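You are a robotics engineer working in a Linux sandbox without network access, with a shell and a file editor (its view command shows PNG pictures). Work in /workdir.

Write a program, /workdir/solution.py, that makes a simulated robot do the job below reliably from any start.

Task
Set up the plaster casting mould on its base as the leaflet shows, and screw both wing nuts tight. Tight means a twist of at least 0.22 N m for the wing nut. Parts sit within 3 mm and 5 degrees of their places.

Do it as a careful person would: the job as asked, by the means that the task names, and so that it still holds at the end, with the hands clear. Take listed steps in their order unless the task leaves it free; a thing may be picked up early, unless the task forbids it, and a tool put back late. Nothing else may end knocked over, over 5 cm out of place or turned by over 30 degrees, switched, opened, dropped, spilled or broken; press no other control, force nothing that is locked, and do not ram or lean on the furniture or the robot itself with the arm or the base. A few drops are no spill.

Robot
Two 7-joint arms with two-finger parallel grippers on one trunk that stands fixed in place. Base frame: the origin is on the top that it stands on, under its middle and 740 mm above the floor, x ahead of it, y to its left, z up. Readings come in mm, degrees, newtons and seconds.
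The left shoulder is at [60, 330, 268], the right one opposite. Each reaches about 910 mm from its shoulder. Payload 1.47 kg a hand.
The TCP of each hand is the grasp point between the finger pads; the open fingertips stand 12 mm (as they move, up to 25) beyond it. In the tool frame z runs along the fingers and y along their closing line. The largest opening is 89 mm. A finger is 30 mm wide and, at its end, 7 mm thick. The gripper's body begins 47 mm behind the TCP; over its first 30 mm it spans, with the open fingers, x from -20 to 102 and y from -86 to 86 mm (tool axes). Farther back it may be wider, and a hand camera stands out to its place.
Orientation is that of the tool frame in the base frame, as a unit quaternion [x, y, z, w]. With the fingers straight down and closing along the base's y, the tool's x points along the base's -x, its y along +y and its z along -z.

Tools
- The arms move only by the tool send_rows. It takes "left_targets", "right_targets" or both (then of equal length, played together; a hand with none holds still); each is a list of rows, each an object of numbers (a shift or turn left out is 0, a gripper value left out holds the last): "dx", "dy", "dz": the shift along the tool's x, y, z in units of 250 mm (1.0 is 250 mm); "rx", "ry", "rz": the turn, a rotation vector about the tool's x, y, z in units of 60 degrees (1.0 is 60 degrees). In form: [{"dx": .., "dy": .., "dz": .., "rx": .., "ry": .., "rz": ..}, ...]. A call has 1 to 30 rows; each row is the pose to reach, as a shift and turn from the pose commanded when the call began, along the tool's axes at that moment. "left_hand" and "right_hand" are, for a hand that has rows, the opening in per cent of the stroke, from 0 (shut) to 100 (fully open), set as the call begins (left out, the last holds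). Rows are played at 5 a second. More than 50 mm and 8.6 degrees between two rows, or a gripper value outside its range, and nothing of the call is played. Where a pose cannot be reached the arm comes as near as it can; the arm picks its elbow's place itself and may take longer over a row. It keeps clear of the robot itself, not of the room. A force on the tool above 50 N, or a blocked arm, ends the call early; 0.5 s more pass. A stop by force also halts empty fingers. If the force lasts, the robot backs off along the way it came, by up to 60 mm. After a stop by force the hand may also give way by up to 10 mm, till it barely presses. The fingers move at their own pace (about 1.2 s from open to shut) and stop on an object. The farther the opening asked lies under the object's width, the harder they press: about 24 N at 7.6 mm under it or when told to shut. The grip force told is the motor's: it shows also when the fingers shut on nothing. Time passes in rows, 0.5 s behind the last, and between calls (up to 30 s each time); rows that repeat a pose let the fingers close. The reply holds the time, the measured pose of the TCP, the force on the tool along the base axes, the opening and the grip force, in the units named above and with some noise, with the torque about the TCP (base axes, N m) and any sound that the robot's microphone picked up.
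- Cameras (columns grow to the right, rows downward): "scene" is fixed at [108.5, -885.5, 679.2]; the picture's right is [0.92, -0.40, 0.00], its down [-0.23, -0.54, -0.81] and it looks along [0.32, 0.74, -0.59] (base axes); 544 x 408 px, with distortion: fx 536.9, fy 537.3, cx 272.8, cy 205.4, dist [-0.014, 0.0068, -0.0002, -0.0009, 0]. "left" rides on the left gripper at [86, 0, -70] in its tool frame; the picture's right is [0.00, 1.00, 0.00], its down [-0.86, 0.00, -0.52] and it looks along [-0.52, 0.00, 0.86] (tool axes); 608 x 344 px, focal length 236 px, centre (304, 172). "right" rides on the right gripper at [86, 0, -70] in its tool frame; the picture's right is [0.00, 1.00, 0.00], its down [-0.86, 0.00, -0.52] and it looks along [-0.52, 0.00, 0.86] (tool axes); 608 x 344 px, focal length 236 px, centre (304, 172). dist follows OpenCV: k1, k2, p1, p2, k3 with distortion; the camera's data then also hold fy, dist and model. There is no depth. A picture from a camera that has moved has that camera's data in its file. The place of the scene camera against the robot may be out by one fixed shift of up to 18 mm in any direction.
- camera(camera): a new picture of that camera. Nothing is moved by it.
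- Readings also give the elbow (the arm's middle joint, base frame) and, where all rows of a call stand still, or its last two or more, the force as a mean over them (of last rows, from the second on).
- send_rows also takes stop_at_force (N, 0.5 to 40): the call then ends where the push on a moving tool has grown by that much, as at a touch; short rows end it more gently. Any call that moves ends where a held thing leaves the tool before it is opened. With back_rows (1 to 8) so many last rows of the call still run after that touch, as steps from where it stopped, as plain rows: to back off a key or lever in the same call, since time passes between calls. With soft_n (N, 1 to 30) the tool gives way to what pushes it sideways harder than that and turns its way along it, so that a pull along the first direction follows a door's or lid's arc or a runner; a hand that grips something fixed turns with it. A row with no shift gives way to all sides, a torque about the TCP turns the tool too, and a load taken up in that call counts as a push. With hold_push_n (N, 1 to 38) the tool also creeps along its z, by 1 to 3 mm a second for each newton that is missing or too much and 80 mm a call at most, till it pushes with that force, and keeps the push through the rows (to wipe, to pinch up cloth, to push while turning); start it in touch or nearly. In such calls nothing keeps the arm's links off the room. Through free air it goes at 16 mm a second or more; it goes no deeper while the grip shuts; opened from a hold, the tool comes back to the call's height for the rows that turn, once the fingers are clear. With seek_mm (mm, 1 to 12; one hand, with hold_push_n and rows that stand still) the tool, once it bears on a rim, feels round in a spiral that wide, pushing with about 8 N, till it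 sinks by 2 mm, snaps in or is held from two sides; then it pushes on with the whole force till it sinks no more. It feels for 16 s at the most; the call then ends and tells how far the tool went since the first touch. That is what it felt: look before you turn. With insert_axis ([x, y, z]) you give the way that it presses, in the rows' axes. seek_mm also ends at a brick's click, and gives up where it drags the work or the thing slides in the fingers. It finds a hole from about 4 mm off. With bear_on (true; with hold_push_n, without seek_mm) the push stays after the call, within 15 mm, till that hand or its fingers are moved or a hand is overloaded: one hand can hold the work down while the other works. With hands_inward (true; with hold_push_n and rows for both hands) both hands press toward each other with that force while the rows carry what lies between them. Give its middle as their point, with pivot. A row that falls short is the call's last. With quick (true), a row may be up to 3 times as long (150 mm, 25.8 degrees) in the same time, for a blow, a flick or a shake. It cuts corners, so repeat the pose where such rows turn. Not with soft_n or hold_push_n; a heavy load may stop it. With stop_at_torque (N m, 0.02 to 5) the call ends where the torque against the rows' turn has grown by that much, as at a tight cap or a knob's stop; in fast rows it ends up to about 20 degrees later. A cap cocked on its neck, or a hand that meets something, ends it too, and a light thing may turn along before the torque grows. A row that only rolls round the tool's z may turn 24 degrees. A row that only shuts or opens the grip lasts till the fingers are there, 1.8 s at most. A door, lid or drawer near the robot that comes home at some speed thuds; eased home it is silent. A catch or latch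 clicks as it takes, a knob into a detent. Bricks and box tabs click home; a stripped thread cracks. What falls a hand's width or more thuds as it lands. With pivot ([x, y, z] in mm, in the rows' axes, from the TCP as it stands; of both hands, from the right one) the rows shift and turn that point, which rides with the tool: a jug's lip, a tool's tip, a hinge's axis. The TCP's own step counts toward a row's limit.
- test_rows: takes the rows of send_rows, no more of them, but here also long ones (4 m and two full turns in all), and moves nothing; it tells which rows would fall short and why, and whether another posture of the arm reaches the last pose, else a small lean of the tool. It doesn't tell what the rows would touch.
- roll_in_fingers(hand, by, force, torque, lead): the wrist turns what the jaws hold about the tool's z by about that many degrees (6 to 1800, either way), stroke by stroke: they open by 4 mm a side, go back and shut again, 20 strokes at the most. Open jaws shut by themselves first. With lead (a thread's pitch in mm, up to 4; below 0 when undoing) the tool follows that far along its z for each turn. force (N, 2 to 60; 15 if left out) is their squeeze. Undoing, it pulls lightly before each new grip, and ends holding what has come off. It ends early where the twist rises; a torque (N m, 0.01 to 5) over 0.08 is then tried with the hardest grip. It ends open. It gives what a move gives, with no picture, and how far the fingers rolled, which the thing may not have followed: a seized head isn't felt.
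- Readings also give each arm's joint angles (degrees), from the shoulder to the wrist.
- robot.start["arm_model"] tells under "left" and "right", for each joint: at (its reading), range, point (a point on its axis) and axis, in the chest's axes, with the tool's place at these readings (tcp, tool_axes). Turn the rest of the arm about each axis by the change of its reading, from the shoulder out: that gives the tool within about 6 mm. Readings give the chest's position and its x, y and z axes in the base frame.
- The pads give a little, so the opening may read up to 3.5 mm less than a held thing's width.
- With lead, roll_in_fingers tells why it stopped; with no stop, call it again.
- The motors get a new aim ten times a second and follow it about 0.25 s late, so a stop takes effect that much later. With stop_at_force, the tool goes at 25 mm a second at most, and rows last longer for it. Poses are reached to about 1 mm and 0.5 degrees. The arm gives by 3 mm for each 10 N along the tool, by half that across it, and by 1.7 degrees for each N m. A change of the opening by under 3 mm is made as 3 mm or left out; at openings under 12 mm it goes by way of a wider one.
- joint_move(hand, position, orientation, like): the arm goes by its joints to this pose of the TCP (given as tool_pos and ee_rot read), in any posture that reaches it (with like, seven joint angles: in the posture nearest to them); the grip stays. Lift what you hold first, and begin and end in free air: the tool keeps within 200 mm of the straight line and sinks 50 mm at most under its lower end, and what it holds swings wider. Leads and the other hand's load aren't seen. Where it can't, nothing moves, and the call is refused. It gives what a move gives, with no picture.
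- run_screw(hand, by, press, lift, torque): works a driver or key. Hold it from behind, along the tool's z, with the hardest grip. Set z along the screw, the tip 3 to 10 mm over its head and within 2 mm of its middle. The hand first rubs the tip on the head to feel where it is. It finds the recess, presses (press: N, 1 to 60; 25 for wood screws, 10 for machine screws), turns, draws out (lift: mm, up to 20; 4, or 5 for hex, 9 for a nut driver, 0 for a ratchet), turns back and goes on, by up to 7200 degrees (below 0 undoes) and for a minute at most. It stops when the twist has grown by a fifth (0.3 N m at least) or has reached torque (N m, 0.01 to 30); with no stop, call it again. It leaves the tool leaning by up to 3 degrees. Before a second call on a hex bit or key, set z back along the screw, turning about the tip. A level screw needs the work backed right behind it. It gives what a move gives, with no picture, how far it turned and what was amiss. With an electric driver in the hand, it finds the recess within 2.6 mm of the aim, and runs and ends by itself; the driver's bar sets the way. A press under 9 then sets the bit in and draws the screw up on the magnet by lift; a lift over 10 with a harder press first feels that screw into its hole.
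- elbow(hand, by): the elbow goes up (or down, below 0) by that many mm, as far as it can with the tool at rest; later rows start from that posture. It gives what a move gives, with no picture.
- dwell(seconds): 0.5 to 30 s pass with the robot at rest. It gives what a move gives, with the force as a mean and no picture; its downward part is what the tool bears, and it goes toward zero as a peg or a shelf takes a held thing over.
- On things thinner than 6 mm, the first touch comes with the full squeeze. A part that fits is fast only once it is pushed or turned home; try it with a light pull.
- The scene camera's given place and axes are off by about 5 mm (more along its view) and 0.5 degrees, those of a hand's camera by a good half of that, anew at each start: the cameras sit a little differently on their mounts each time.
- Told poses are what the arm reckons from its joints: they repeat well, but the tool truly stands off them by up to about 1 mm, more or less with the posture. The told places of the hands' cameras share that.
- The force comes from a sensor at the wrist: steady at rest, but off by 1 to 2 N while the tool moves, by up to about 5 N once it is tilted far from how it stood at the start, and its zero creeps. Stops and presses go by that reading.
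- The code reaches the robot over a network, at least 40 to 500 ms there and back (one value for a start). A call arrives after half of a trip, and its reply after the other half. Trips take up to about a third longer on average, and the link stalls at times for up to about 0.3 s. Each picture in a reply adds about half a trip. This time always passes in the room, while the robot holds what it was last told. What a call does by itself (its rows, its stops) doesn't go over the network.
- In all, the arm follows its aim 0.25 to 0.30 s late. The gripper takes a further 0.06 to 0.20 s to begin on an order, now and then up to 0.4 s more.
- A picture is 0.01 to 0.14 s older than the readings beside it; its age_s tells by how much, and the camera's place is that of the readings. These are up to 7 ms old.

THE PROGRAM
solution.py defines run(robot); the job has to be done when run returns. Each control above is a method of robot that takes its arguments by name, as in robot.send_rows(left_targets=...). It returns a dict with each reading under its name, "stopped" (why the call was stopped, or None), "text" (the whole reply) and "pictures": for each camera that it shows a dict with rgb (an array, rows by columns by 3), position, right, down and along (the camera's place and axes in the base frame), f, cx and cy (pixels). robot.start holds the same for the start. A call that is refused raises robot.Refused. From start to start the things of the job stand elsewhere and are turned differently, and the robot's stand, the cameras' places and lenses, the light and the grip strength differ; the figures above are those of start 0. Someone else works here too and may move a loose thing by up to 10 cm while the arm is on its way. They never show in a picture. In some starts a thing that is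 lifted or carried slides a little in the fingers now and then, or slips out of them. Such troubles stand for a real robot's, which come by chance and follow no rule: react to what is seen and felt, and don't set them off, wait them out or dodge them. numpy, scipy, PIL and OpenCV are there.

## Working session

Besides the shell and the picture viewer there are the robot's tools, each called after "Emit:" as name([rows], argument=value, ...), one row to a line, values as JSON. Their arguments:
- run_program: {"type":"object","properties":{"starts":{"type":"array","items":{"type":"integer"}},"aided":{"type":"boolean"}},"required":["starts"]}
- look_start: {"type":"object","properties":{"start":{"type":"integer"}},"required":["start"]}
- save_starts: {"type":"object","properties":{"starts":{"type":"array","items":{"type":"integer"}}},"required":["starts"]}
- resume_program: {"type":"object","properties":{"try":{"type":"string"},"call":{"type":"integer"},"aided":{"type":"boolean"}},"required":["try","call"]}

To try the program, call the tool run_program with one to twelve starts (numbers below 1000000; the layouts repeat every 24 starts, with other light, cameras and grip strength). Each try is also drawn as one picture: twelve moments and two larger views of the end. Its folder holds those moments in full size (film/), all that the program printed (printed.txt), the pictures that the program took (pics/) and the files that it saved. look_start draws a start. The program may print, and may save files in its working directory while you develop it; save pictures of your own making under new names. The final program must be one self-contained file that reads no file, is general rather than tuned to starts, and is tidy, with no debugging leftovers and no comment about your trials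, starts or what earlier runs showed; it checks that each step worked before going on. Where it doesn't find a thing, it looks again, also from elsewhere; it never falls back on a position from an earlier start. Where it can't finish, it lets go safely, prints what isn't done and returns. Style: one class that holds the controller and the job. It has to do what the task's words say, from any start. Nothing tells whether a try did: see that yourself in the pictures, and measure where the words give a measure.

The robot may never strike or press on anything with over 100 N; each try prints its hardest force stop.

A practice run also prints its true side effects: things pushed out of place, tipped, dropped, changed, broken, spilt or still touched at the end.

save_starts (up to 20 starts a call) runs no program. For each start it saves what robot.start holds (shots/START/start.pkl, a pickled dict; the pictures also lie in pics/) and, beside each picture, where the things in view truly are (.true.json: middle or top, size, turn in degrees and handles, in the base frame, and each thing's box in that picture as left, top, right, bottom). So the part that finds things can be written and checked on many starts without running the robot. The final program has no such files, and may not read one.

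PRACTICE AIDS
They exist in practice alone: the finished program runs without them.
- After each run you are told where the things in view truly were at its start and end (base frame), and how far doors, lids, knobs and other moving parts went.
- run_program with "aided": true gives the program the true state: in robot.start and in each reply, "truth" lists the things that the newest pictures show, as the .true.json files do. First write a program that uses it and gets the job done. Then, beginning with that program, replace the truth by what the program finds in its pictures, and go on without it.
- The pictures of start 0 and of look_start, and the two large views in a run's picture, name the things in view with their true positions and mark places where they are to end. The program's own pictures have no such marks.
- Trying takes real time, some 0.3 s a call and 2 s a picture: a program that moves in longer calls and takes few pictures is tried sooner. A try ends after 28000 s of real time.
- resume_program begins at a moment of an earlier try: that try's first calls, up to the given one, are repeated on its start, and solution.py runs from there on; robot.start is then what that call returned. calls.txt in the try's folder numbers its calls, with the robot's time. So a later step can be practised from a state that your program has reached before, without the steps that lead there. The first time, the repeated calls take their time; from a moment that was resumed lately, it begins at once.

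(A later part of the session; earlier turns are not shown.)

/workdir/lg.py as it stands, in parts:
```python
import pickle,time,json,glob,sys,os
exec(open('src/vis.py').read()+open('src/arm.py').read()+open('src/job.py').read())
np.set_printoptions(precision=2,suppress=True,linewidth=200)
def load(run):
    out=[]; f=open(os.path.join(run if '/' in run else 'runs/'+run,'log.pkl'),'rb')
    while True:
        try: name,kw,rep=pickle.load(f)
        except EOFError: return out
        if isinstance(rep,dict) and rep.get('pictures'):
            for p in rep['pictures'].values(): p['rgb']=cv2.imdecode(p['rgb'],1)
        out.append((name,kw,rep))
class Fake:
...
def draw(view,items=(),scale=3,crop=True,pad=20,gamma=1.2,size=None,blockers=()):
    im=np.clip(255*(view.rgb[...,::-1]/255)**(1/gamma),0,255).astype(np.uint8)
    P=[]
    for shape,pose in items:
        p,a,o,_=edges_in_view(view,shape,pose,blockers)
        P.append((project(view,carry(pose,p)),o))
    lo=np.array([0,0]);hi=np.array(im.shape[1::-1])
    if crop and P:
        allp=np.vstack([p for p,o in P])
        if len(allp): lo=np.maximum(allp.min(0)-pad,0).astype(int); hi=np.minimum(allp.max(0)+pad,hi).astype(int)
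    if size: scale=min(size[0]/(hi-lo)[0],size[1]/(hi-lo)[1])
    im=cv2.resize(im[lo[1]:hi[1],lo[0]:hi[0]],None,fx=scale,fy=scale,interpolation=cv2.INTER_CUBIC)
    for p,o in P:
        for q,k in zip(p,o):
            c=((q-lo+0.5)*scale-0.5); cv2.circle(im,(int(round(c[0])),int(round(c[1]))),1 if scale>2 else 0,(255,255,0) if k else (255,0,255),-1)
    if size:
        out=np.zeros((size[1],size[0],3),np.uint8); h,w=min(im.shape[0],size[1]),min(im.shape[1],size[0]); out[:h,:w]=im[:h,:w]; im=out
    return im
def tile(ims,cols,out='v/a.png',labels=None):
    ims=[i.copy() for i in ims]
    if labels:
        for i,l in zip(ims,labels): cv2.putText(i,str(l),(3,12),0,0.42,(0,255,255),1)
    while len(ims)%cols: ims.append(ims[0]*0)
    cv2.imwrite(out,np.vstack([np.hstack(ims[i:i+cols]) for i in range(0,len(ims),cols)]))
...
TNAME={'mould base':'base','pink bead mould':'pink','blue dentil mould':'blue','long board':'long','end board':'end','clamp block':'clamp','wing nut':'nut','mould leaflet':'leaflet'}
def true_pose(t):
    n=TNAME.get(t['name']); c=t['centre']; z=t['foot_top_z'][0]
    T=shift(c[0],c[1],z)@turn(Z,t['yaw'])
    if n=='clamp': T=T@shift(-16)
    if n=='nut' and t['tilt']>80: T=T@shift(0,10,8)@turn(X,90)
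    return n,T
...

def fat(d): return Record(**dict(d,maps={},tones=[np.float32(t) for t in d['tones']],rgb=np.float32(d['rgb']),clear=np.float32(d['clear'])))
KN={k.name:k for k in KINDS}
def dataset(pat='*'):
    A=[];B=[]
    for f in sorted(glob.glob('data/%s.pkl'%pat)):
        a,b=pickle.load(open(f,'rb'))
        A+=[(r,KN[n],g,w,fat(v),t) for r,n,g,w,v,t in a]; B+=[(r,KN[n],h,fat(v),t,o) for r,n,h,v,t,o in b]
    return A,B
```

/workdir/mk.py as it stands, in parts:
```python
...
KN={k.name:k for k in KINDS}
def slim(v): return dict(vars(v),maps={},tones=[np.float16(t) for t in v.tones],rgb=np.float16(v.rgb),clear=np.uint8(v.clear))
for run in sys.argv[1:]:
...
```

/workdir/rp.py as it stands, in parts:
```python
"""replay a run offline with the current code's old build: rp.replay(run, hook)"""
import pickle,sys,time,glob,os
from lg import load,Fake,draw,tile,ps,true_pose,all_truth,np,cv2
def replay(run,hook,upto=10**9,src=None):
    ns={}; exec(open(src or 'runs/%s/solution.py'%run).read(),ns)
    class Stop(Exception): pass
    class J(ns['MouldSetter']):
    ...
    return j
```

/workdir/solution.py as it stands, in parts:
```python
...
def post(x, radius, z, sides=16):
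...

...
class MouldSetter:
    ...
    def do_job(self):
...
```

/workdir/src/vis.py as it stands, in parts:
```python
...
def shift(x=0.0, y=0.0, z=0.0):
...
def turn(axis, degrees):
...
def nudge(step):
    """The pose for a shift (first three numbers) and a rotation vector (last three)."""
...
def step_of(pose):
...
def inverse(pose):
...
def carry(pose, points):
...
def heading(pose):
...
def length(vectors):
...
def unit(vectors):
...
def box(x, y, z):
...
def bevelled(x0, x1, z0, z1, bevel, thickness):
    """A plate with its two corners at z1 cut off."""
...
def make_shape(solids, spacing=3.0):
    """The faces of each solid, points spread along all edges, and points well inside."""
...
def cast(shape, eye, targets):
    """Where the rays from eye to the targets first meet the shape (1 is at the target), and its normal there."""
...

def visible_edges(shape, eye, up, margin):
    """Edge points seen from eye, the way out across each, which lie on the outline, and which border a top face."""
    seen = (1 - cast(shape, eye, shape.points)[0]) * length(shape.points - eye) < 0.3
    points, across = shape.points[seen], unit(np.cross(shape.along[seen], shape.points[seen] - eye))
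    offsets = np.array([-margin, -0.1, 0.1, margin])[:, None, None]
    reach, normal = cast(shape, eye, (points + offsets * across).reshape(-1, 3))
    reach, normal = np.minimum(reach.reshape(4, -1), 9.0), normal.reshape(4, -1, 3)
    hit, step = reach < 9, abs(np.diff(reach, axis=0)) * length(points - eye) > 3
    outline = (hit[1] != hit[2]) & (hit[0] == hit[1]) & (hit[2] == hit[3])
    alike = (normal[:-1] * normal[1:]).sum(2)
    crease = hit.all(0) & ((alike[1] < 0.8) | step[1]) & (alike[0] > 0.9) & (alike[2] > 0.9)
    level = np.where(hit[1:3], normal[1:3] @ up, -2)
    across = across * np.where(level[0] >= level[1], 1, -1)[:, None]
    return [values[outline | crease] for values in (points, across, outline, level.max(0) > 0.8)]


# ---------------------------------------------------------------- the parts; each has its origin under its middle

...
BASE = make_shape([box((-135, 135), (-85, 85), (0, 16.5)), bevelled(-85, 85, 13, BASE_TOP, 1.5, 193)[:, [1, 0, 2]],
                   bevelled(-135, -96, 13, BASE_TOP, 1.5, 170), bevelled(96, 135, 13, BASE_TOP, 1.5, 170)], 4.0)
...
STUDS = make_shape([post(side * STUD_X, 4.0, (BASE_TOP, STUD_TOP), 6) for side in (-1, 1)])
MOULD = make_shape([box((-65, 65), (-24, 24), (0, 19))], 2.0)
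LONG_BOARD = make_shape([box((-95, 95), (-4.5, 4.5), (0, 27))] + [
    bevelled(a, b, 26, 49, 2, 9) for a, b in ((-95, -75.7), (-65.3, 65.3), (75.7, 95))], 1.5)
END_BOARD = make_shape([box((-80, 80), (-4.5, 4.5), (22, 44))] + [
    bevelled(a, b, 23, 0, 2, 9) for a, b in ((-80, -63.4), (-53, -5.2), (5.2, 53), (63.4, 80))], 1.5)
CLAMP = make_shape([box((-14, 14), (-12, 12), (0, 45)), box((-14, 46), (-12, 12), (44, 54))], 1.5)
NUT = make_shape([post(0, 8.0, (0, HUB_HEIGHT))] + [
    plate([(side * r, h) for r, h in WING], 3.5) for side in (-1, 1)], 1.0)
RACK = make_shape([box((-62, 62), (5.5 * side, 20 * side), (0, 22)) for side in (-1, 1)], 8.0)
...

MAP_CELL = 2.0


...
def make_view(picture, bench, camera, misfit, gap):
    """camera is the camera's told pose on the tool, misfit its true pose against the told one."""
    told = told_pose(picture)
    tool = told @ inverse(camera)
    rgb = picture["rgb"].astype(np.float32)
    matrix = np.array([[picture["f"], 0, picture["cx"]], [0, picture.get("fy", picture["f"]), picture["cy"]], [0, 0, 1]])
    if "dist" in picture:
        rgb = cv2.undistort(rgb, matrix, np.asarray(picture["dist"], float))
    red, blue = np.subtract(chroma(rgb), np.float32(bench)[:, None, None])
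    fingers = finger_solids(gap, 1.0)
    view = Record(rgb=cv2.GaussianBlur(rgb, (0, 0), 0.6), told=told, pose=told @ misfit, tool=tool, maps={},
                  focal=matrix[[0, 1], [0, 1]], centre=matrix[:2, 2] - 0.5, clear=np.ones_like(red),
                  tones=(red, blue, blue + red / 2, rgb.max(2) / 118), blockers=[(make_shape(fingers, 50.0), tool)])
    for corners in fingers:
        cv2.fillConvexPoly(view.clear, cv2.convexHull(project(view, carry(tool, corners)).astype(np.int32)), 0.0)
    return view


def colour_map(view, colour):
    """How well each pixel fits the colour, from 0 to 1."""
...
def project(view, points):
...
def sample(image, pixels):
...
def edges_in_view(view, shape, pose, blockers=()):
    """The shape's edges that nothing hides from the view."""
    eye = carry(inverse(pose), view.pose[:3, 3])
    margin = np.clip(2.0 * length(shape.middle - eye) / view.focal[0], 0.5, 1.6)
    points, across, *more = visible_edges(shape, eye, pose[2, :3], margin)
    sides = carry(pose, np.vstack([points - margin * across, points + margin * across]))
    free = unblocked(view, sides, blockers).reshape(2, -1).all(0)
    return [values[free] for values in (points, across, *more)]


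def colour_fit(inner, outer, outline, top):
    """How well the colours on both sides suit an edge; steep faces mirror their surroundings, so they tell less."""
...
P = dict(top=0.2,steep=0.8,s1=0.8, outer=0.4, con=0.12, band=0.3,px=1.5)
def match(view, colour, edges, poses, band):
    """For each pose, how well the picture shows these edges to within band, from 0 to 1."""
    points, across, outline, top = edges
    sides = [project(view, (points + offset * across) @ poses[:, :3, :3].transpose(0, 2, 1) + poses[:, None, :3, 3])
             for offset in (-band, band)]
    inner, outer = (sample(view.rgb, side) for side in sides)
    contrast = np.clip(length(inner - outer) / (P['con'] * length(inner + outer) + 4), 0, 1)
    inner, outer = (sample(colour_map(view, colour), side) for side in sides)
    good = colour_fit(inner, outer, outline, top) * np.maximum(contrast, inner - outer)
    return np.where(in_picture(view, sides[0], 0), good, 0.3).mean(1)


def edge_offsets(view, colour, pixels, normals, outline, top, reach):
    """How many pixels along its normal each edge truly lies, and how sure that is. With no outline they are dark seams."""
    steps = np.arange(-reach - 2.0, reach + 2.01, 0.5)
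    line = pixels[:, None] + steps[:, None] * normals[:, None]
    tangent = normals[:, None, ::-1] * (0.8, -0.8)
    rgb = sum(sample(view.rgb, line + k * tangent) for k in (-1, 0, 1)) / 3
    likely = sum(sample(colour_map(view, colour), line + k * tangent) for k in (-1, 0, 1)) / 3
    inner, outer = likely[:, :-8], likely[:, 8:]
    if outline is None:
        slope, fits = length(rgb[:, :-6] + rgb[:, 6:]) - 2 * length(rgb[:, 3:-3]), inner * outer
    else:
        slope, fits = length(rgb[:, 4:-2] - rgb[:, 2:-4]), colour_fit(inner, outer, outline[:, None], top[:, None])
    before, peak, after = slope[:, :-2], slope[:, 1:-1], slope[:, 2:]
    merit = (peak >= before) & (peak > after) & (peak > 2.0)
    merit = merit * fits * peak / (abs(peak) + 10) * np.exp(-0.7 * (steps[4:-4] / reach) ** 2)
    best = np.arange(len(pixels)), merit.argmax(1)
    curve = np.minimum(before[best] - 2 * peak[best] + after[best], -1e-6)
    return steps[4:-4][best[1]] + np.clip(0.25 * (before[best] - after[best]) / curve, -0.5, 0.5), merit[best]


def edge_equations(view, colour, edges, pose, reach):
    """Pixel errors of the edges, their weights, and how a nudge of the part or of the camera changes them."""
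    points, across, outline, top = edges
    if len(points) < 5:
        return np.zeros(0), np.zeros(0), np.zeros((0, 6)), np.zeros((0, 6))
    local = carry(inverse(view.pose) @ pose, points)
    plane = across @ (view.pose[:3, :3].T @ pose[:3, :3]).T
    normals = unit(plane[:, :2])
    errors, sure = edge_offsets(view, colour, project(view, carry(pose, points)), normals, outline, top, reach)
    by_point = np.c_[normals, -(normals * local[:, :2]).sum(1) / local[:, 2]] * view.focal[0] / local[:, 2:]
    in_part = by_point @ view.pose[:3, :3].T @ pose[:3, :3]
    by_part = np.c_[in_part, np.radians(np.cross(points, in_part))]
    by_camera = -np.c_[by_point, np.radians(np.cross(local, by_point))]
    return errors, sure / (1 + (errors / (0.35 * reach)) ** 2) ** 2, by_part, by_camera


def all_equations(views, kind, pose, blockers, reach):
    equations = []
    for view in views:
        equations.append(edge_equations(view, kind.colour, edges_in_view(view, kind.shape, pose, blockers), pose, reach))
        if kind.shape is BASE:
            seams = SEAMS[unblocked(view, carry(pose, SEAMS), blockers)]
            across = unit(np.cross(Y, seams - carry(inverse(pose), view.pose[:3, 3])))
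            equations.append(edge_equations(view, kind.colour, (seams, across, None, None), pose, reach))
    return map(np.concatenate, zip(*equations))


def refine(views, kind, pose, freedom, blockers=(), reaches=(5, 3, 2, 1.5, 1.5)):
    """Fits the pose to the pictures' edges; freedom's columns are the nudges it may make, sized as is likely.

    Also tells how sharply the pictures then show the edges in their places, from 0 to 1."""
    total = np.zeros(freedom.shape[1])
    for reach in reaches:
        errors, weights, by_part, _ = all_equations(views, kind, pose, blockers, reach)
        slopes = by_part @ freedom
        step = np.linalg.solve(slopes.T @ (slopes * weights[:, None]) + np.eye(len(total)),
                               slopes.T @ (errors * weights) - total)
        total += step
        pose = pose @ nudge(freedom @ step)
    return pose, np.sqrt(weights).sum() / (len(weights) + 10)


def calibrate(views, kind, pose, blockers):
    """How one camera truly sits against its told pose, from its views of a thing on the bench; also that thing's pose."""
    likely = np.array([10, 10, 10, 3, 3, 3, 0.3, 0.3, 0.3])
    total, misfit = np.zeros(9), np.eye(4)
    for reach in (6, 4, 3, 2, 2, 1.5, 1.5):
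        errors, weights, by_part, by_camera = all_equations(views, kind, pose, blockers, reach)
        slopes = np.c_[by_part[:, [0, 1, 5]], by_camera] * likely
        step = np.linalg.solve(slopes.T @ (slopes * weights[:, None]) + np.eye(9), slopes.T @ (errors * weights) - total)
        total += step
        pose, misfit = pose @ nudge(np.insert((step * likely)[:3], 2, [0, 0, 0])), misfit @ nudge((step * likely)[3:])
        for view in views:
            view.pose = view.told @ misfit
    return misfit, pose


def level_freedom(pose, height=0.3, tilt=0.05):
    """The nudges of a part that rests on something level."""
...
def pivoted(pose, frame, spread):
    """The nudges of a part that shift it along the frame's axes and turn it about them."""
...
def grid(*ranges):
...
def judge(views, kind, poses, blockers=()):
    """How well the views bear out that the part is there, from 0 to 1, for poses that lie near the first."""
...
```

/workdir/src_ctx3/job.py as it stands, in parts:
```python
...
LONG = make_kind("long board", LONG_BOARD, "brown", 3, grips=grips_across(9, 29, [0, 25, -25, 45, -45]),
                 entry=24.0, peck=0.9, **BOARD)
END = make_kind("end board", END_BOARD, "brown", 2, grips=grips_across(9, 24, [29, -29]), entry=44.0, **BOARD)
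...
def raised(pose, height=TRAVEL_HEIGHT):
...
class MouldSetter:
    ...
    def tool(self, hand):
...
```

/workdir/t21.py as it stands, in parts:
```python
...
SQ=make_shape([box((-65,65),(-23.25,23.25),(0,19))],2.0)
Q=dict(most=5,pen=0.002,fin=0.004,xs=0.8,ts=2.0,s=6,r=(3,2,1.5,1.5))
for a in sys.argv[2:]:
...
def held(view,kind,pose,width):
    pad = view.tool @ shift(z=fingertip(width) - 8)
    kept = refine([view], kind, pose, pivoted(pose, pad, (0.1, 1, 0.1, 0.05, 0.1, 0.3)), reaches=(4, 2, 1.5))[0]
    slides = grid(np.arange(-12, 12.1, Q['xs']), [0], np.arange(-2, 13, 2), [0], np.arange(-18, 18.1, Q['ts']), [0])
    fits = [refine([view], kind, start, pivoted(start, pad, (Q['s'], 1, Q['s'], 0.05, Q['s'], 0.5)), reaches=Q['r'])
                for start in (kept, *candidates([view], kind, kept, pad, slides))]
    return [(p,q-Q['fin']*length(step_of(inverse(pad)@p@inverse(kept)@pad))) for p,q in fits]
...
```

```bash
cd /workdir; python - <<'EOF'
s=open('src/vis.py').read()
s=s.replace("""END_BOARD = make_shape([box((-80, 80), (-4.5, 4.5), (22, 44))] + [
    bevelled(a, b, 23, 0, 2, 9)""","""END_BOARD = make_shape([box((-80, 80), (-4.35, 4.35), (22, 44))] + [
    bevelled(a, b, 23, 0, 2, 8.7)""")
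s=s.replace("""MOULD = make_shape([box((-65, 65), (-24, 24), (0, 19))], 2.0)
""","""MOULD, SQUEEZED_MOULD = (make_shape([box((-65, 65), (-half, half), (0, 19))], 2.0) for half in (24, 23.25))
""")
open('src/vis.py','w').write(s)
EOF
python t21.py v s=10 "r=(3,3,2,1.5,1.5)" &
cat > t23.py <<'EOF'
from lg import *
A,B=dataset()
Q=dict(most=3,pen=0.001)
for a in sys.argv[2:]:
    k,x=a.split('='); (P if k in P else Q)[k]=eval(x)
rng=np.random.default_rng(0)
SH={'base':BASE,'pink':MOULD,'blue':MOULD,'long':LONG_BOARD,'end':END_BOARD,'clamp':CLAMP,'nut':NUT}
def candidates(views, kind, pose, frame, steps, blockers=()):
    nudges = np.tile(np.eye(4), (len(steps), 1, 1))
    nudges[:, :3, 3], nudges[:, :3, :3] = steps[:, :3], Rotation.from_rotvec(steps[:, 3:], degrees=True).as_matrix()
    poses = np.r_[[pose], frame @ nudges @ inverse(frame) @ pose]
    scores = judge(views, kind, poses, blockers)[1:] - Q['pen'] * length(steps)
    out=[]
    for _ in range(Q['most']):
        best=scores.argmax(); out.append(poses[best+1]); scores[length(steps-steps[best])<2.5]=-1
    return out
def fit(kind,views,pose,others):
    frame = shift(*carry(pose, kind.shape.middle)) @ turn(Z, heading(pose))
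    steps = grid(np.arange(-12, 13, 1.), np.arange(-3, 4, 1.), [0], [0], [0], np.arange(-3, 4) * 60 / kind.shape.radius)
    return max((refine(views, kind, p, level_freedom(p), others, (3, 2, 1.5)) for p in candidates(views, kind, pose, frame, steps, others)),key=lambda f:f[1])
E=[];t0=time.time()
for r,kind,h,v,t,o in B:
    if t['tilt']>2: continue
    _,T=true_pose(t)
    others=[(SH[n],p) for n,p in (true_pose(x) for x in o if x['name'] in TNAME) if n in SH]
    if kind in (LONG,END): others.append((RACK,raised(T,0)))
    v.blockers=v.blockers[:1]
    for k in range(2):
        p0=T@nudge([rng.uniform(-8,8),rng.uniform(-2,2),0,0,0,rng.uniform(-1.5,1.5)])
        p,q=fit(kind,[v],p0,others); e=step_of(inverse(T)@p)[[0,1,5]]; E.append(e)
        if sys.argv[1]=='v' and abs(e).max()>1.8: print(r[9:],v.n,kind.name,h,e,'q%.2f'%q,'true q%.2f'%refine([v],kind,T,level_freedom(T),others,(3,2,1.5))[1],judge([v],kind,[p,T],others))
E=np.array(E); print(sys.argv[2:],'bad>2',(abs(E).max(1)>2).sum(),'>4',(abs(E).max(1)>4).sum(),'of',len(E),np.median(abs(E),0),'%.2fs'%((time.time()-t0)/len(E)))
EOF
python t23.py v; wait
```

```text
1 220 end b prior [-0.1 -0.2  0.3] | kept [ 1.6 -4.8  0.7] q0.50 | best 1 [ 1.7 -4.9  0.7] q0.50
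1 224 end b prior [ 0.4 -0.5  0.3] | kept [ 1.6 -3.5  0.4] q0.53 | best 0 [ 1.6 -3.5  0.4] q0.53
12 158 end b prior [0.9 0.6 0.2] | kept [ 1.9 -2.8  0.1] q0.52 | best 1 [ 1.9 -2.7  0.2] q0.53
12 162 end b prior [ 0.4  0.8 -0.4] | kept [ 1.4 -2.4 -0.7] q0.52 | best 0 [ 1.4 -2.4 -0.7] q0.52
12 179 end b prior [-6.8  0.8  0.2] | kept [-1.5 -1.5  1.9] q0.38 | best 1 [-0.8 -3.5  1.6] q0.53
12 320 end b prior [-5.5  0.3  0.1] | kept [-0.7 -1.8  1.9] q0.37 | best 3 [ 0.  -4.   1.6] q0.52
12 326 end b prior [-5.7 -0.1  0.2] | kept [-2.   0.3  3.9] q0.31 | best 1 [ 0.1 -2.2 -0.3] q0.59
5 364 end b prior [-3.1  0.6  0.3] | kept [-0.3 -1.6  1.6] q0.42 | best 4 [  5.6 -14.1  16.1] q0.55
5 368 end b prior [-3.1  0.3  0.3] | kept [ 0.5 -4.5 -0.9] q0.46 | best 1 [ 0.6 -5.2 -0.8] q0.47
5 438 end b prior [-6.2 -2.3  9.4] | kept [-6.2 -3.9  3. ] q0.20 | best 1 [-1.  -1.4  2.2] q0.40
5 502 end b prior [-4.8 -8.1  7. ] | kept [-6.2 -5.6  6.5] q0.27 | best 4 [-0.  -3.2 -0.4] q0.38
5 506 end b prior [-5.7 -8.2  2.7] | kept [-5.1 -8.3  2.8] q0.18 | best 5 [-0.5 -2.8 -0.2] q0.43
['s=10', 'r=(3,3,2,1.5,1.5)'] bad>2 12 >4 3 of 78 [0.45 0.6  0.3 ] 0.20s
1 79 long board 1 [ 2.24 -1.06 -0.06] q0.46 true q0.55 [0.74 0.64]
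1 125 long board 1 [ 3.84 -0.9  -0.16] q0.53 true q0.60 [0.71 0.71]
1 279 end board 1 [-1.83  0.22  0.02] q0.58 true q0.58 [0.84 0.77]
12 171 end board 1 [-6.22  0.26 -0.05] q0.55 true q0.54 [0.75 0.77]
12 171 end board 1 [-6.25  0.25 -0.05] q0.56 true q0.54 [0.75 0.77]
12 309 end board 2 [ 7.69  0.4  -0.44] q0.39 true q0.44 [0.75 0.73]
12 373 end board 2 [-8.2  -0.33  0.09] q0.37 true q0.38 [0.65 0.62]
5 37 blue mould 1 [-2.41 -0.7   0.22] q0.58 true q0.56 [0.88 0.82]
5 37 blue mould 1 [-2.34 -0.69  0.25] q0.58 true q0.56 [0.88 0.82]
5 422 end board 1 [ 8.35 -0.62 -0.18] q0.32 true q0.37 [0.68 0.67]
8 74 pink mould 1 [-1.9   0.02 -0.01] q0.58 true q0.52 [0.86 0.83]
8 74 pink mould 1 [-1.92 -0.04 -0.14] q0.58 true q0.52 [0.86 0.83]
[] bad>2 9 >4 5 of 214 [0.53 0.47 0.11] 0.07s
```

```bash
cd /workdir; cat > t24.py <<'EOF'
from lg import *
A,B=dataset()
for name in ('long board','end board'):
  for gam in (1,1.6,2.2):
    kind=KN[name]; R=[]
    for r,kd,g,w,v,t in A:
        if kd is kind and length(carry(v.tool@inverse(g),kind.shape.middle)-t['centre'])<3.3:
            v.blockers=v.blockers[:1]
            pose=v.tool@inverse(g); pad=v.tool@shift(z=17)
            p,q=refine([v],kind,pose,pivoted(pose,pad,(2,1,.01,.05,.01,.3)),reaches=(5,4,2,1.5))
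            pts,ac,ol,top=edges_in_view(v,kind.shape,p)
            m=(abs(ac[:,1])>0.9)&top; pts,ac=pts[m],ac[m]
            px=project(v,carry(p,pts)); n=unit(project(v,carry(p,pts+ac*0.1))-px)
            st=np.arange(-3.5,3.51,0.25); line=px[:,None]+st[:,None]*n[:,None]
            L=sample(np.float32((v.rgb/255)**gam),line)
            a,b=L[:,:3].mean(1),L[:,-3:].mean(1); d=b-a
            f=((L-a[:,None])*d[:,None]).sum(2)/(d*d).sum(1)[:,None]
            off=(1-f).mean(1)*7.25-3.625
            rel=np.log((b.sum(1)+1e-3)/(a.sum(1)+1e-3))/gam
            depth=carry(inverse(v.pose)@p,pts)[:,2]
            ok=(abs(off)<1.5)&(length(d)/length(a+b)>0.15*gam)&(abs(np.diff(f,axis=1)).sum(1)<1.3)
            R.append(np.c_[off,rel,236/depth,np.sign(ac[:,1])][ok])
    R=np.vstack(R); M=np.c_[R[:,1],R[:,2],np.ones(len(R))]
    c=np.linalg.lstsq(M,R[:,0],rcond=None)[0]; c2=np.linalg.lstsq(M[:,:2],R[:,0],rcond=None)[0]
    print(name,gam,len(R),'px per log contrast, mm, const',c,c2,'res',np.std(R[:,0]-M@c).round(2))
EOF
python t24.py
```

```text
long board 1 861 px per log contrast, mm, const [-0.27  0.08 -0.1 ] [-0.26  0.04] res 0.25
long board 1.6 854 px per log contrast, mm, const [-0.16  0.08 -0.12] [-0.15  0.03] res 0.23
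long board 2.2 847 px per log contrast, mm, const [-0.05  0.07 -0.13] [-0.04  0.03] res 0.23
end board 1 128 px per log contrast, mm, const [-0.19  0.14  0.02] [-0.19  0.15] res 0.28
end board 1.6 136 px per log contrast, mm, const [-0.01  0.09  0.06] [-0.01  0.12] res 0.32
end board 2.2 137 px per log contrast, mm, const [0.08 0.08 0.1 ] [0.08 0.12] res 0.33
```

```bash
cd /workdir; python - <<'EOF'
s=open('src/vis.py').read()
s=s.replace("(-4.35, 4.35), (22, 44)","(-4.5, 4.5), (22, 44)").replace("23, 0, 2, 8.7)","23, 0, 2, 9)")
s=s.replace("MAP_CELL = 2.0\n","MAP_CELL, GAMMA = 2.0, 2.2\n")
s=s.replace("    view = Record(rgb=cv2.GaussianBlur(rgb, (0, 0), 0.6), told=told,","    light = cv2.GaussianBlur(rgb ** GAMMA, (0, 0), 0.6)\n    view = Record(light=light, rgb=light ** (1 / GAMMA), told=told,")
old=s[s.index("    rgb = sum(sample(view.rgb, line + k"):s.index("def edge_equations")]
new='''    light, likely = (sum(sample(image, line + k * tangent) for k in (-1, 0, 1)) / 3
                     for image in (view.light, colour_map(view, colour)))
    inner, outer, both = likely[:, :-8], likely[:, 8:], np.array([light ** (1 / GAMMA), light])
    if outline is None:
        slope, fits = length(both[:, :, :-6] + both[:, :, 6:]) - 2 * length(both[:, :, 3:-3]), inner * outer
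    else:
        slope, fits = length(both[:, :, 4:-2] - both[:, :, 2:-4]), colour_fit(inner, outer, outline[:, None], top[:, None])
    before, peak, after = slope[..., :-2], slope[..., 1:-1], slope[..., 2:]
    merit = (peak[1] >= before[1]) & (peak[1] > after[1]) & (peak[0] > 2.0)
    merit = merit * fits * peak[0] / (abs(peak[0]) + 10) * np.exp(-0.7 * (steps[4:-4] / reach) ** 2)
    best = np.arange(len(pixels)), merit.argmax(1)
    curve = np.minimum((before - 2 * peak + after)[1][best], -1e-6)
    return steps[4:-4][best[1]] + np.clip(0.25 * (before - after)[1][best] / curve, -0.5, 0.5), merit[best]


'''
s=s.replace(old,new)
open('src/vis.py','w').write(s)
s=open('mk.py').read()
s=s.replace("rgb=np.float16(v.rgb),","rgb=np.float16(v.rgb),light=None,")
open('mk.py','w').write(s)
s=open('lg.py').read()
s=s.replace("rgb=np.float32(d['rgb']),","rgb=np.float32(d['rgb']),light=np.float32(d['rgb'])**GAMMA,")
open('lg.py','w').write(s)
EOF
(python mk.py 017_start1 017_start5 & python mk.py 017_start8 017_start12; wait); python t21.py v s=10 "r=(3,3,2,1.5,1.5)" & python t23.py v; wait
```

```text
017_start8 4 20
017_start12 24 23
017_start1 15 22
017_start5 35 42
1 79 long board 1 [ 4.46 -1.08 -0.05] q0.48 true q0.57 [0.68 0.62]
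1 106 long board 1 [ 2.4  -1.01 -0.06] q0.49 true q0.57 [0.76 0.67]
1 125 long board 1 [ 4.15 -1.02 -0.21] q0.52 true q0.60 [0.71 0.69]
1 279 end board 1 [-1.96  0.33 -0.04] q0.56 true q0.55 [0.82 0.75]
1 279 end board 1 [-2.03  0.3   0.03] q0.54 true q0.55 [0.82 0.75]
12 148 end board 1 [-5.72  0.14  0.1 ] q0.57 true q0.56 [0.76 0.77]
12 148 end board 1 [-5.68  0.13  0.1 ] q0.57 true q0.56 [0.76 0.77]
12 312 end board 1 [-5.38  0.93 -0.37] q0.68 true q0.67 [0.8  0.83]
12 373 end board 2 [-12.4   -0.42  -0.04] q0.38 true q0.36 [0.66 0.61]
5 37 blue mould 1 [-2.47 -0.64  0.26] q0.57 true q0.52 [0.88 0.81]
5 37 blue mould 1 [-2.46 -0.63  0.29] q0.57 true q0.52 [0.88 0.81]
5 137 long board 1 [-1.87  1.12  0.15] q0.46 true q0.45 [0.66 0.67]
5 422 end board 1 [-1.83 -0.05  0.27] q0.37 true q0.37 [0.86 0.82]
8 74 pink mould 1 [-1.9   0.09 -0.09] q0.64 true q0.58 [0.85 0.84]
8 74 pink mould 1 [-1.93  0.09 -0.1 ] q0.65 true q0.58 [0.85 0.84]
[] bad>2 10 >4 6 of 214 [0.57 0.54 0.15] 1.15s
```

```bash
cd /workdir; free -g | head -2; python - <<'EOF'
s=open('lg.py').read()
s=s[:s.index('def dataset')]+'''def dataset(which,pat='*'):
    for f in sorted(glob.glob('data/%s.pkl'%pat)):
        for row in pickle.load(open(f,'rb'))[which]:
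            yield tuple(fat(x) if isinstance(x,dict) and 'rgb' in x else KN[x] if i==1 else x for i,x in enumerate(row))
'''
open('lg.py','w').write(s)
EOF
sed -i 's/^A,B=dataset()/A=dataset(0); B=dataset(1)/; s#/len(A)#/len(E)#' t2[0-4].py
cat > t25.py <<'EOF'
from lg import *
ims=[];lab=[]
want=[tuple(a.split(':')) for a in sys.argv[1:]]
for r,kind,h,v,t,o in dataset(1):
    if (r[9:],str(v.n)) in want:
        _,T=true_pose(t); v.blockers=v.blockers[:1]
        p=refine([v],kind,T,level_freedom(T),[(RACK,raised(T,0))],(2,1.5))[0]
        ims.append(draw(v,[(kind.shape,p)],size=(230,1000),pad=14,blockers=[(RACK,raised(T,0))])); lab.append('%s %d'%(r[4:],v.n))
tile(ims,len(ims),labels=lab)
EOF
python t25.py 1:79 1:125 12:148 12:312 12:373 5:137 5:422 5:37; python t21.py v s=10 "r=(3,3,2,1.5,1.5)"
```

```text
               total        used        free      shared  buff/cache   available
Mem:               3           0           3           0           0           3
1 87 long  prior [-1.3  0.4  0.2] | kept [-0.2 -1.   0.8] q0.26 | best 3 [-3.6  8.8  6.6] q0.33
1 133 long  prior [-1.6 -0.2  0.1] | kept [-1.8  0.4  0.6] q0.27 | best 1 [ 1.  -2.2  1.7] q0.39
12 156 end b prior [0.3 0.6 0.2] | kept [-0.7  2.2  0.3] q0.54 | best 0 [-0.7  2.2  0.3] q0.54
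5 364 end b prior [-3.1  0.6  0.3] | kept [-0.7 -0.3  1.9] q0.46 | best 5 [  4.8 -11.4  16. ] q0.54
5 434 end b prior [-6.8 -3.5  7.3] | kept [-7.  -4.6  6.3] q0.23 | best 4 [-2.3  0.4  0.9] q0.46
['s=10', 'r=(3,3,2,1.5,1.5)'] bad>2 5 >4 2 of 78 [0.6  0.45 0.3 ] 0.19s
```

View /workdir/v/a.png

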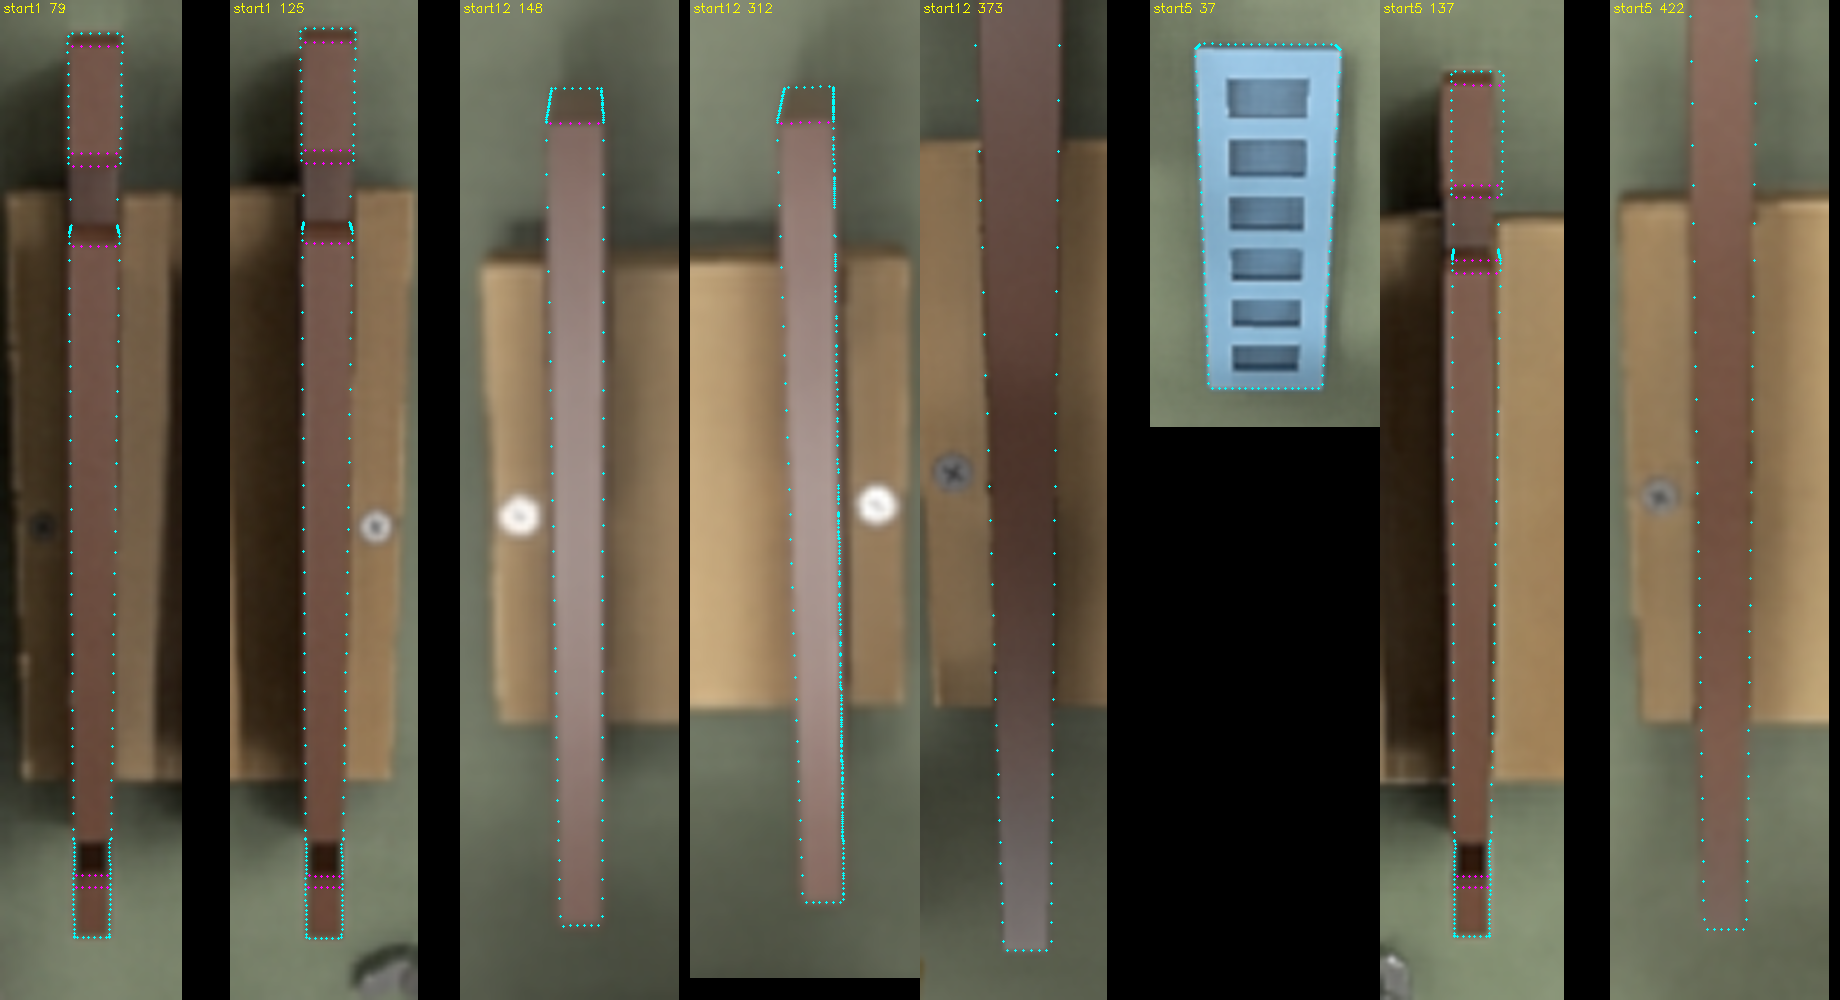

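```bash
cd /workdir; python - <<'EOF'
s=open('src/vis.py').read()
old=s[s.index('def visible_edges'):s.index('# ---------------------------------------------------------------- the parts')]
new='''def visible_edges(shape, eye, up, margin):
    """Edge points seen from eye: the way out across each, whether it is on the outline or a top face, and its weight."""
    seen = (1 - cast(shape, eye, shape.points)[0]) * length(shape.points - eye) < 0.3
    points, spread = shape.points[seen], np.cross(shape.along[seen], unit(shape.points[seen] - eye))
    offsets = np.array([-margin, -0.1, 0.1, margin])[:, None, None]
    reach, normal = cast(shape, eye, (points + offsets * unit(spread)).reshape(-1, 3))
    reach, normal = np.minimum(reach.reshape(4, -1), 9.0), normal.reshape(4, -1, 3)
    hit, step = reach < 9, abs(np.diff(reach, axis=0)) * length(points - eye) > 3
    outline = (hit[1] != hit[2]) & (hit[0] == hit[1]) & (hit[2] == hit[3])
    alike = (normal[:-1] * normal[1:]).sum(2)
    crease = hit.all(0) & ((alike[1] < 0.8) | step[1]) & (alike[0] > 0.9) & (alike[2] > 0.9)
    level = np.where(hit[1:3], normal[1:3] @ up, -2)
    across = unit(spread) * np.where(level[0] >= level[1], 1, -1)[:, None]
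    return [values[outline | crease] for values in (points, across, outline, level.max(0) > 0.8, length(spread))]


'''
s=s.replace(old,new)
s=s.replace('''    return [values[free] for values in (points, across, *more)]
''','''    points, across, outline, top, weight = (values[free] for values in (points, across, *more))
    weight = weight / (((across @ across.T) ** 2) @ weight + 3) ** P['bal']
    return points, across, outline, top, weight * len(weight) / (weight.sum() + 1e-9)
''').replace("px=1.5)","px=1.5,bal=0.6)")
s=s.replace('''"""The shape's edges that nothing hides from the view."""''','''"""The shape's edges that nothing hides from the view; those that run in a rare direction weigh more."""''')
s=s.replace("    points, across, outline, top = edges\n    sides","    points, across, outline, top, weight = edges\n    sides")
s=s.replace("good, 0.3).mean(1)","good, 0.3) @ weight / len(weight)")
s=s.replace("""    points, across, outline, top = edges
    if len(points) < 5:
        return np.zeros(0), np.zeros(0), np.zeros((0, 6)), np.zeros((0, 6))""","""    points, across, outline, top, weight = edges
    if len(points) < 5:
        return np.zeros(0), np.zeros(0), np.zeros(0), np.zeros((0, 6)), np.zeros((0, 6))""")
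s=s.replace("    return errors, sure / (1 + (errors / (0.35 * reach)) ** 2) ** 2, by_part, by_camera","    sure = sure / (1 + (errors / (0.35 * reach)) ** 2) ** 2\n    return errors, weight * sure, weight * np.sqrt(sure), by_part, by_camera")
s=s.replace("(seams, across, None, None)","(seams, across, None, None, 1.0)")
s=s.replace("errors, weights, by_part, _ = all","errors, weights, sharp, by_part, _ = all").replace("errors, weights, by_part, by_camera = all","errors, weights, _, by_part, by_camera = all")
s=s.replace("np.sqrt(weights).sum() / (len(weights) + 10)","sharp.sum() / (len(sharp) + 10)")
open('src/vis.py','w').write(s)
s=open('lg.py').read()
s=s.replace('p,a,o,_=edges_in_view','p,a,o,*_=edges_in_view')
open('lg.py','w').write(s)
s=open('t21.py').read()
s=s.replace("    kept = refine([view], kind, pose, pivoted(pose, pad, (0.1, 1, 0.1, 0.05, 0.1, 0.3)), reaches=(4, 2, 1.5))[0]","    kept = candidates([view], kind, pose, pad, grid([0],np.arange(-1.5,1.6,0.3),[0],[0],[0],np.arange(-1,1.1,0.5)))[0]")
s=s.replace("s=6,r=(3,2,1.5,1.5)","s=10,r=(3,3,2,1.5,1.5)")
open('t21.py','w').write(s)
EOF
python t21.py v & python t23.py v; wait;  python t21.py q bal=0.9 & python t23.py q bal=0.9; wait
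```

```text
12 156 end b prior [0.3 0.6 0.2] | kept [-0.7  2.1  0.3] q0.56 | best 3 [-0.8  2.7  0.4] q0.57
12 253 end b prior [-4.6  9.9 17.7] | kept [-4.3 10.9 18.4] q0.13 | best 1 [ 0.5 -2.1  0.1] q0.31
5 108 long  prior [0.2 0.1 0.4] | kept [-0.6  1.9  1. ] q0.51 | best 2 [-0.7  2.1  1.2] q0.55
5 438 end b prior [-6.2 -2.3  9.4] | kept [-7.5 -0.3  8.3] q0.24 | best 4 [-1.7  1.1  2.6] q0.42
5 502 end b prior [-4.8 -8.1  7. ] | kept [-7.7 -4.1  6.1] q0.28 | best 5 [-4.1 -7.4 -5.4] q0.46
[] bad>2 5 >4 1 of 78 [0.55 0.45 0.3 ] 0.21s
1 106 long board 1 [ 2.41 -1.   -0.03] q0.46 true q0.60 [0.75 0.67]
1 279 end board 1 [-2.01  0.3   0.06] q0.54 true q0.55 [0.8  0.64]
1 279 end board 1 [-2.02  0.3   0.02] q0.54 true q0.55 [0.8  0.64]
5 422 end board 1 [-1.83 -0.7   0.11] q0.37 true q0.39 [0.83 0.71]
5 422 end board 1 [-1.81 -0.04  0.28] q0.38 true q0.39 [0.82 0.71]
[] bad>2 3 >4 0 of 214 [0.53 0.56 0.14] 0.08s
['bal=0.9'] bad>2 4 >4 1 of 78 [0.6 0.5 0.3] 0.22s
['bal=0.9'] bad>2 2 >4 0 of 214 [0.52 0.55 0.15] 0.08s
```

```bash
cd /workdir; cat > t26.py <<'EOF'
import rp,io,contextlib,sys
from lg import *
out=[]
for run in sys.argv[1:]:
    ns={}; exec(open('runs/%s/solution.py'%run).read(),ns)
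    class J(ns['MouldSetter']):
        def feel(s,hand,goal,*a,**k):
            before=step_of(inverse(s.aim[hand])@s.tool(hand))
            r=super().feel(hand,goal,*a,**k)
            s.pre=getattr(s,'post',None); s.post=step_of(inverse(goal)@s.tool(hand))
            return r
        def note(s,what,*a):
            if what=='peck' and a[0].part.kind.name=='long board':
                out.append('%s %d peck %s short %.1f | err above %s  at end %s'%(run[9:],s.robot.n,a[1],a[2],s.pre[[0,1,2,3,5]].round(1),s.post[[0,1,3,5]].round(1)))
    with contextlib.redirect_stdout(io.StringIO()):
        class Stop(Exception): pass
        j=J(Fake(load(run))); pl=j.place
        def place(kind,seat):
            if kind.name=='end board': raise Stop
            pl(kind,seat)
        j.place=place
        try: j.do_job()
        except (Stop,RuntimeError): pass
print('\n'.join(out))
EOF
python t26.py 017_start1 017_start12 & python t26.py 017_start5; wait
```

```text
5 108 peck [0 0] short 23.3 | err above [-0.3 -0.2  0.6  0.   0. ]  at end [ 0.1 -0.5  0.  -0. ]
5 112 peck [ 0 -1] short 23.3 | err above [-0.1  0.2 -0.2  0.   0. ]  at end [0.3 0.  0.  0. ]
5 116 peck [0 1] short 23.5 | err above [ 0.2 -0.5 -0.6 -0.1 -0.1]  at end [ 1.1  0.1  0.  -0.1]
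5 120 peck [-1  0] short -0.1 | err above [ 0.1 -0.4  0.6  0.  -0.1]  at end [ 0.1 -0.1 -0.  -0.1]
5 202 peck [0 0] short 6.1 | err above [-0.1  0.4 -0.6 -0.1 -0. ]  at end [-1.   0.3  0.  -0. ]
5 206 peck [ 0 -1] short 23.4 | err above [ 0.2 -0.   0.4 -0.1  0. ]  at end [-0.9 -0.3 -0.1  0. ]
5 210 peck [0 1] short 6.2 | err above [ 0.1 -0.3 -0.1 -0.1  0.1]  at end [-0.6 -0.2  0.   0. ]
5 214 peck [-1  0] short 6.6 | err above [ 0.6  0.7  0.8  0.  -0. ]  at end [-0.1  0.1  0.1 -0. ]
5 218 peck [1 0] short 6.3 | err above [ 0.4 -0.4 -0.2  0.1 -0. ]  at end [-0.  -0.1  0.1 -0.1]
5 222 peck [-1 -1] short 5.7 | err above [-0.   0.2 -0.1  0.2 -0. ]  at end [ 0.7 -0.1  0.2 -0. ]
5 226 peck [-1  1] short 4.5 | err above [ 0.4 -0.  -1.2  0.1 -0. ]  at end [-0.   0.   0.2 -0. ]
5 230 peck [ 1 -1] short 4.2 | err above [ 0.2  0.4 -0.8  0.2 -0.1]  at end [ 0.2 -0.1  0.2 -0.1]
5 234 peck [1 1] short 4.2 | err above [ 0.9  0.  -0.6 -0.1  0. ]  at end [ 0.7  0.2 -0.2 -0. ]
5 238 peck [ 0 -2] short 23.6 | err above [ 0.9  0.1 -0.2  0.2 -0.1]  at end [-0.3  0.   0.2 -0.1]
5 242 peck [0 2] short 4.1 | err above [ 0.6  0.1  0.1 -0.1  0. ]  at end [ 0.2 -0.1 -0.1 -0. ]
5 246 peck [-2  0] short 4.3 | err above [ 0.9  0.8 -1.  -0.1 -0.1]  at end [ 0.4  0.3  0.  -0.1]
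5 250 peck [2 0] short 4.3 | err above [ 0.8  0.5  0.1 -0.1 -0.1]  at end [-0.2  0.1  0.  -0.1]
5 272 peck [0 0] short 2.6 | err above [ 0.3 -0.5  0.7 -0.1  0.2]  at end [-1.7  0.5  0.1  0.2]
5 276 peck [ 0 -1] short 2.9 | err above [-0.5 -0.4 -0.2  0.   0. ]  at end [-1.5 -0.9  0.1  0.2]
5 280 peck [0 1] short 2.6 | err above [-0.3  0.1 -0.7  0.1  0.1]  at end [-1.6  0.  -0.1  0.2]
5 284 peck [-1  0] short 4.5 | err above [-0.2  0.  -0.3  0.1  0.2]  at end [-2.1 -0.1  0.1  0.2]
5 288 peck [1 0] short 0.0 | err above [ 0.1 -0.6 -0.2 -0.   0.2]  at end [-0.8 -0.5  0.1  0.2]
5 310 peck [0 0] short 3.1 | err above [ 0.3  0.5 -0.3  0.2 -0.1]  at end [-0.5  0.3  0.1 -0.1]
5 314 peck [ 0 -1] short 2.7 | err above [-0.1 -0.1 -0.   0.1 -0.2]  at end [-0.2 -0.1  0.2 -0.3]
5 318 peck [0 1] short 4.0 | err above [-0.1  0.3  0.5 -0.2  0. ]  at end [-0.1  0.8 -0.3 -0.1]
5 322 peck [-1  0] short 0.1 | err above [-0.2 -0.4  0.1 -0.  -0.1]  at end [ 0.4  0.1 -0.   0. ]
1 91 peck [0 0] short 23.7 | err above [ 0.3  0.  -0.2  0.   0.1]  at end [0.3 1.1 0.  0.1]
1 95 peck [ 0 -1] short 23.6 | err above [-0.1  0.2  0.  -0.   0.1]  at end [ 0.1  1.  -0.   0.1]
1 99 peck [0 1] short -0.4 | err above [-0.   0.3 -0.4 -0.   0.1]  at end [ 0.4  0.6 -0.1  0.1]
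1 118 peck [0 0] short -0.3 | err above [-0.1  0.1  0.  -0.1 -0.1]  at end [ 0.5  1.  -0.3 -0. ]
1 137 peck [0 0] short 23.3 | err above [-0.1  0.1 -0.2 -0.1 -0.1]  at end [0.3 0.6 0.  0.1]
1 141 peck [ 0 -1] short 23.2 | err above [-0.6  0.4 -0.1  0.1  0.1]  at end [0.3 0.8 0.1 0.1]
1 145 peck [0 1] short 23.0 | err above [-0.1  0.4  0.2  0.1  0.1]  at end [0.2 0.2 0.1 0.1]
1 149 peck [-1  0] short 22.9 | err above [-0.2 -0.1 -0.1  0.1  0.1]  at end [0.4 0.4 0.1 0.1]
1 153 peck [1 0] short 23.0 | err above [-0.4  0.2 -0.1  0.1  0. ]  at end [0.  0.3 0.1 0. ]
1 157 peck [-1 -1] short 23.0 | err above [ 0.5  0.1 -0.2  0.   0.1]  at end [0.5 0.4 0.1 0.1]
1 161 peck [-1  1] short 22.8 | err above [ 0.2 -0.1  0.4  0.   0. ]  at end [0.3 0.1 0.1 0. ]
1 165 peck [ 1 -1] short 22.7 | err above [-0.2  0.1 -0.2  0.1  0.1]  at end [-0.1  0.3  0.1  0.1]
1 169 peck [1 1] short 21.7 | err above [-0.   0.3 -0.1  0.1  0. ]  at end [0.6 0.3 0.  0.2]
1 173 peck [ 0 -2] short 23.2 | err above [ 0.2  0.2 -0.7  0.1  0. ]  at end [-0.1  0.4  0.2  0.3]
1 177 peck [0 2] short -0.8 | err above [-0.5  0.9  0.3  0.1  0.1]  at end [ 0.3 -0.3  0.1  0.1]
12 87 peck [0 0] short -0.5 | err above [ 0.1 -0.4 -0.2 -0.  -0.2]  at end [-0.3 -0.3 -0.  -0. ]
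12 106 peck [0 0] short 2.9 | err above [-0.   0.4 -0.5  0.1 -0.2]  at end [-0.2 -0.3 -0.1 -0.1]
12 110 peck [ 0 -1] short 23.6 | err above [-0.1 -0.5  0.1 -0.1 -0. ]  at end [-0.1 -0.6 -0.1 -0. ]
12 114 peck [0 1] short 2.8 | err above [ 0.2 -0.  -0.1 -0.1 -0.2]  at end [-0.3 -0.9  0.1 -0. ]
12 118 peck [-1  0] short -0.4 | err above [ 0.5  0.1 -0.2 -0.1 -0. ]  at end [-0.4 -0.6 -0.1 -0. ]
12 137 peck [0 0] short 3.5 | err above [-0.2 -0.9  0.1 -0.2  0.2]  at end [ 0.4 -0.7 -0.2  0.2]
12 141 peck [ 0 -1] short -0.4 | err above [ 0.5 -0.1 -0.3 -0.2  0.1]  at end [ 0.  -0.2 -0.1  0.1]
```

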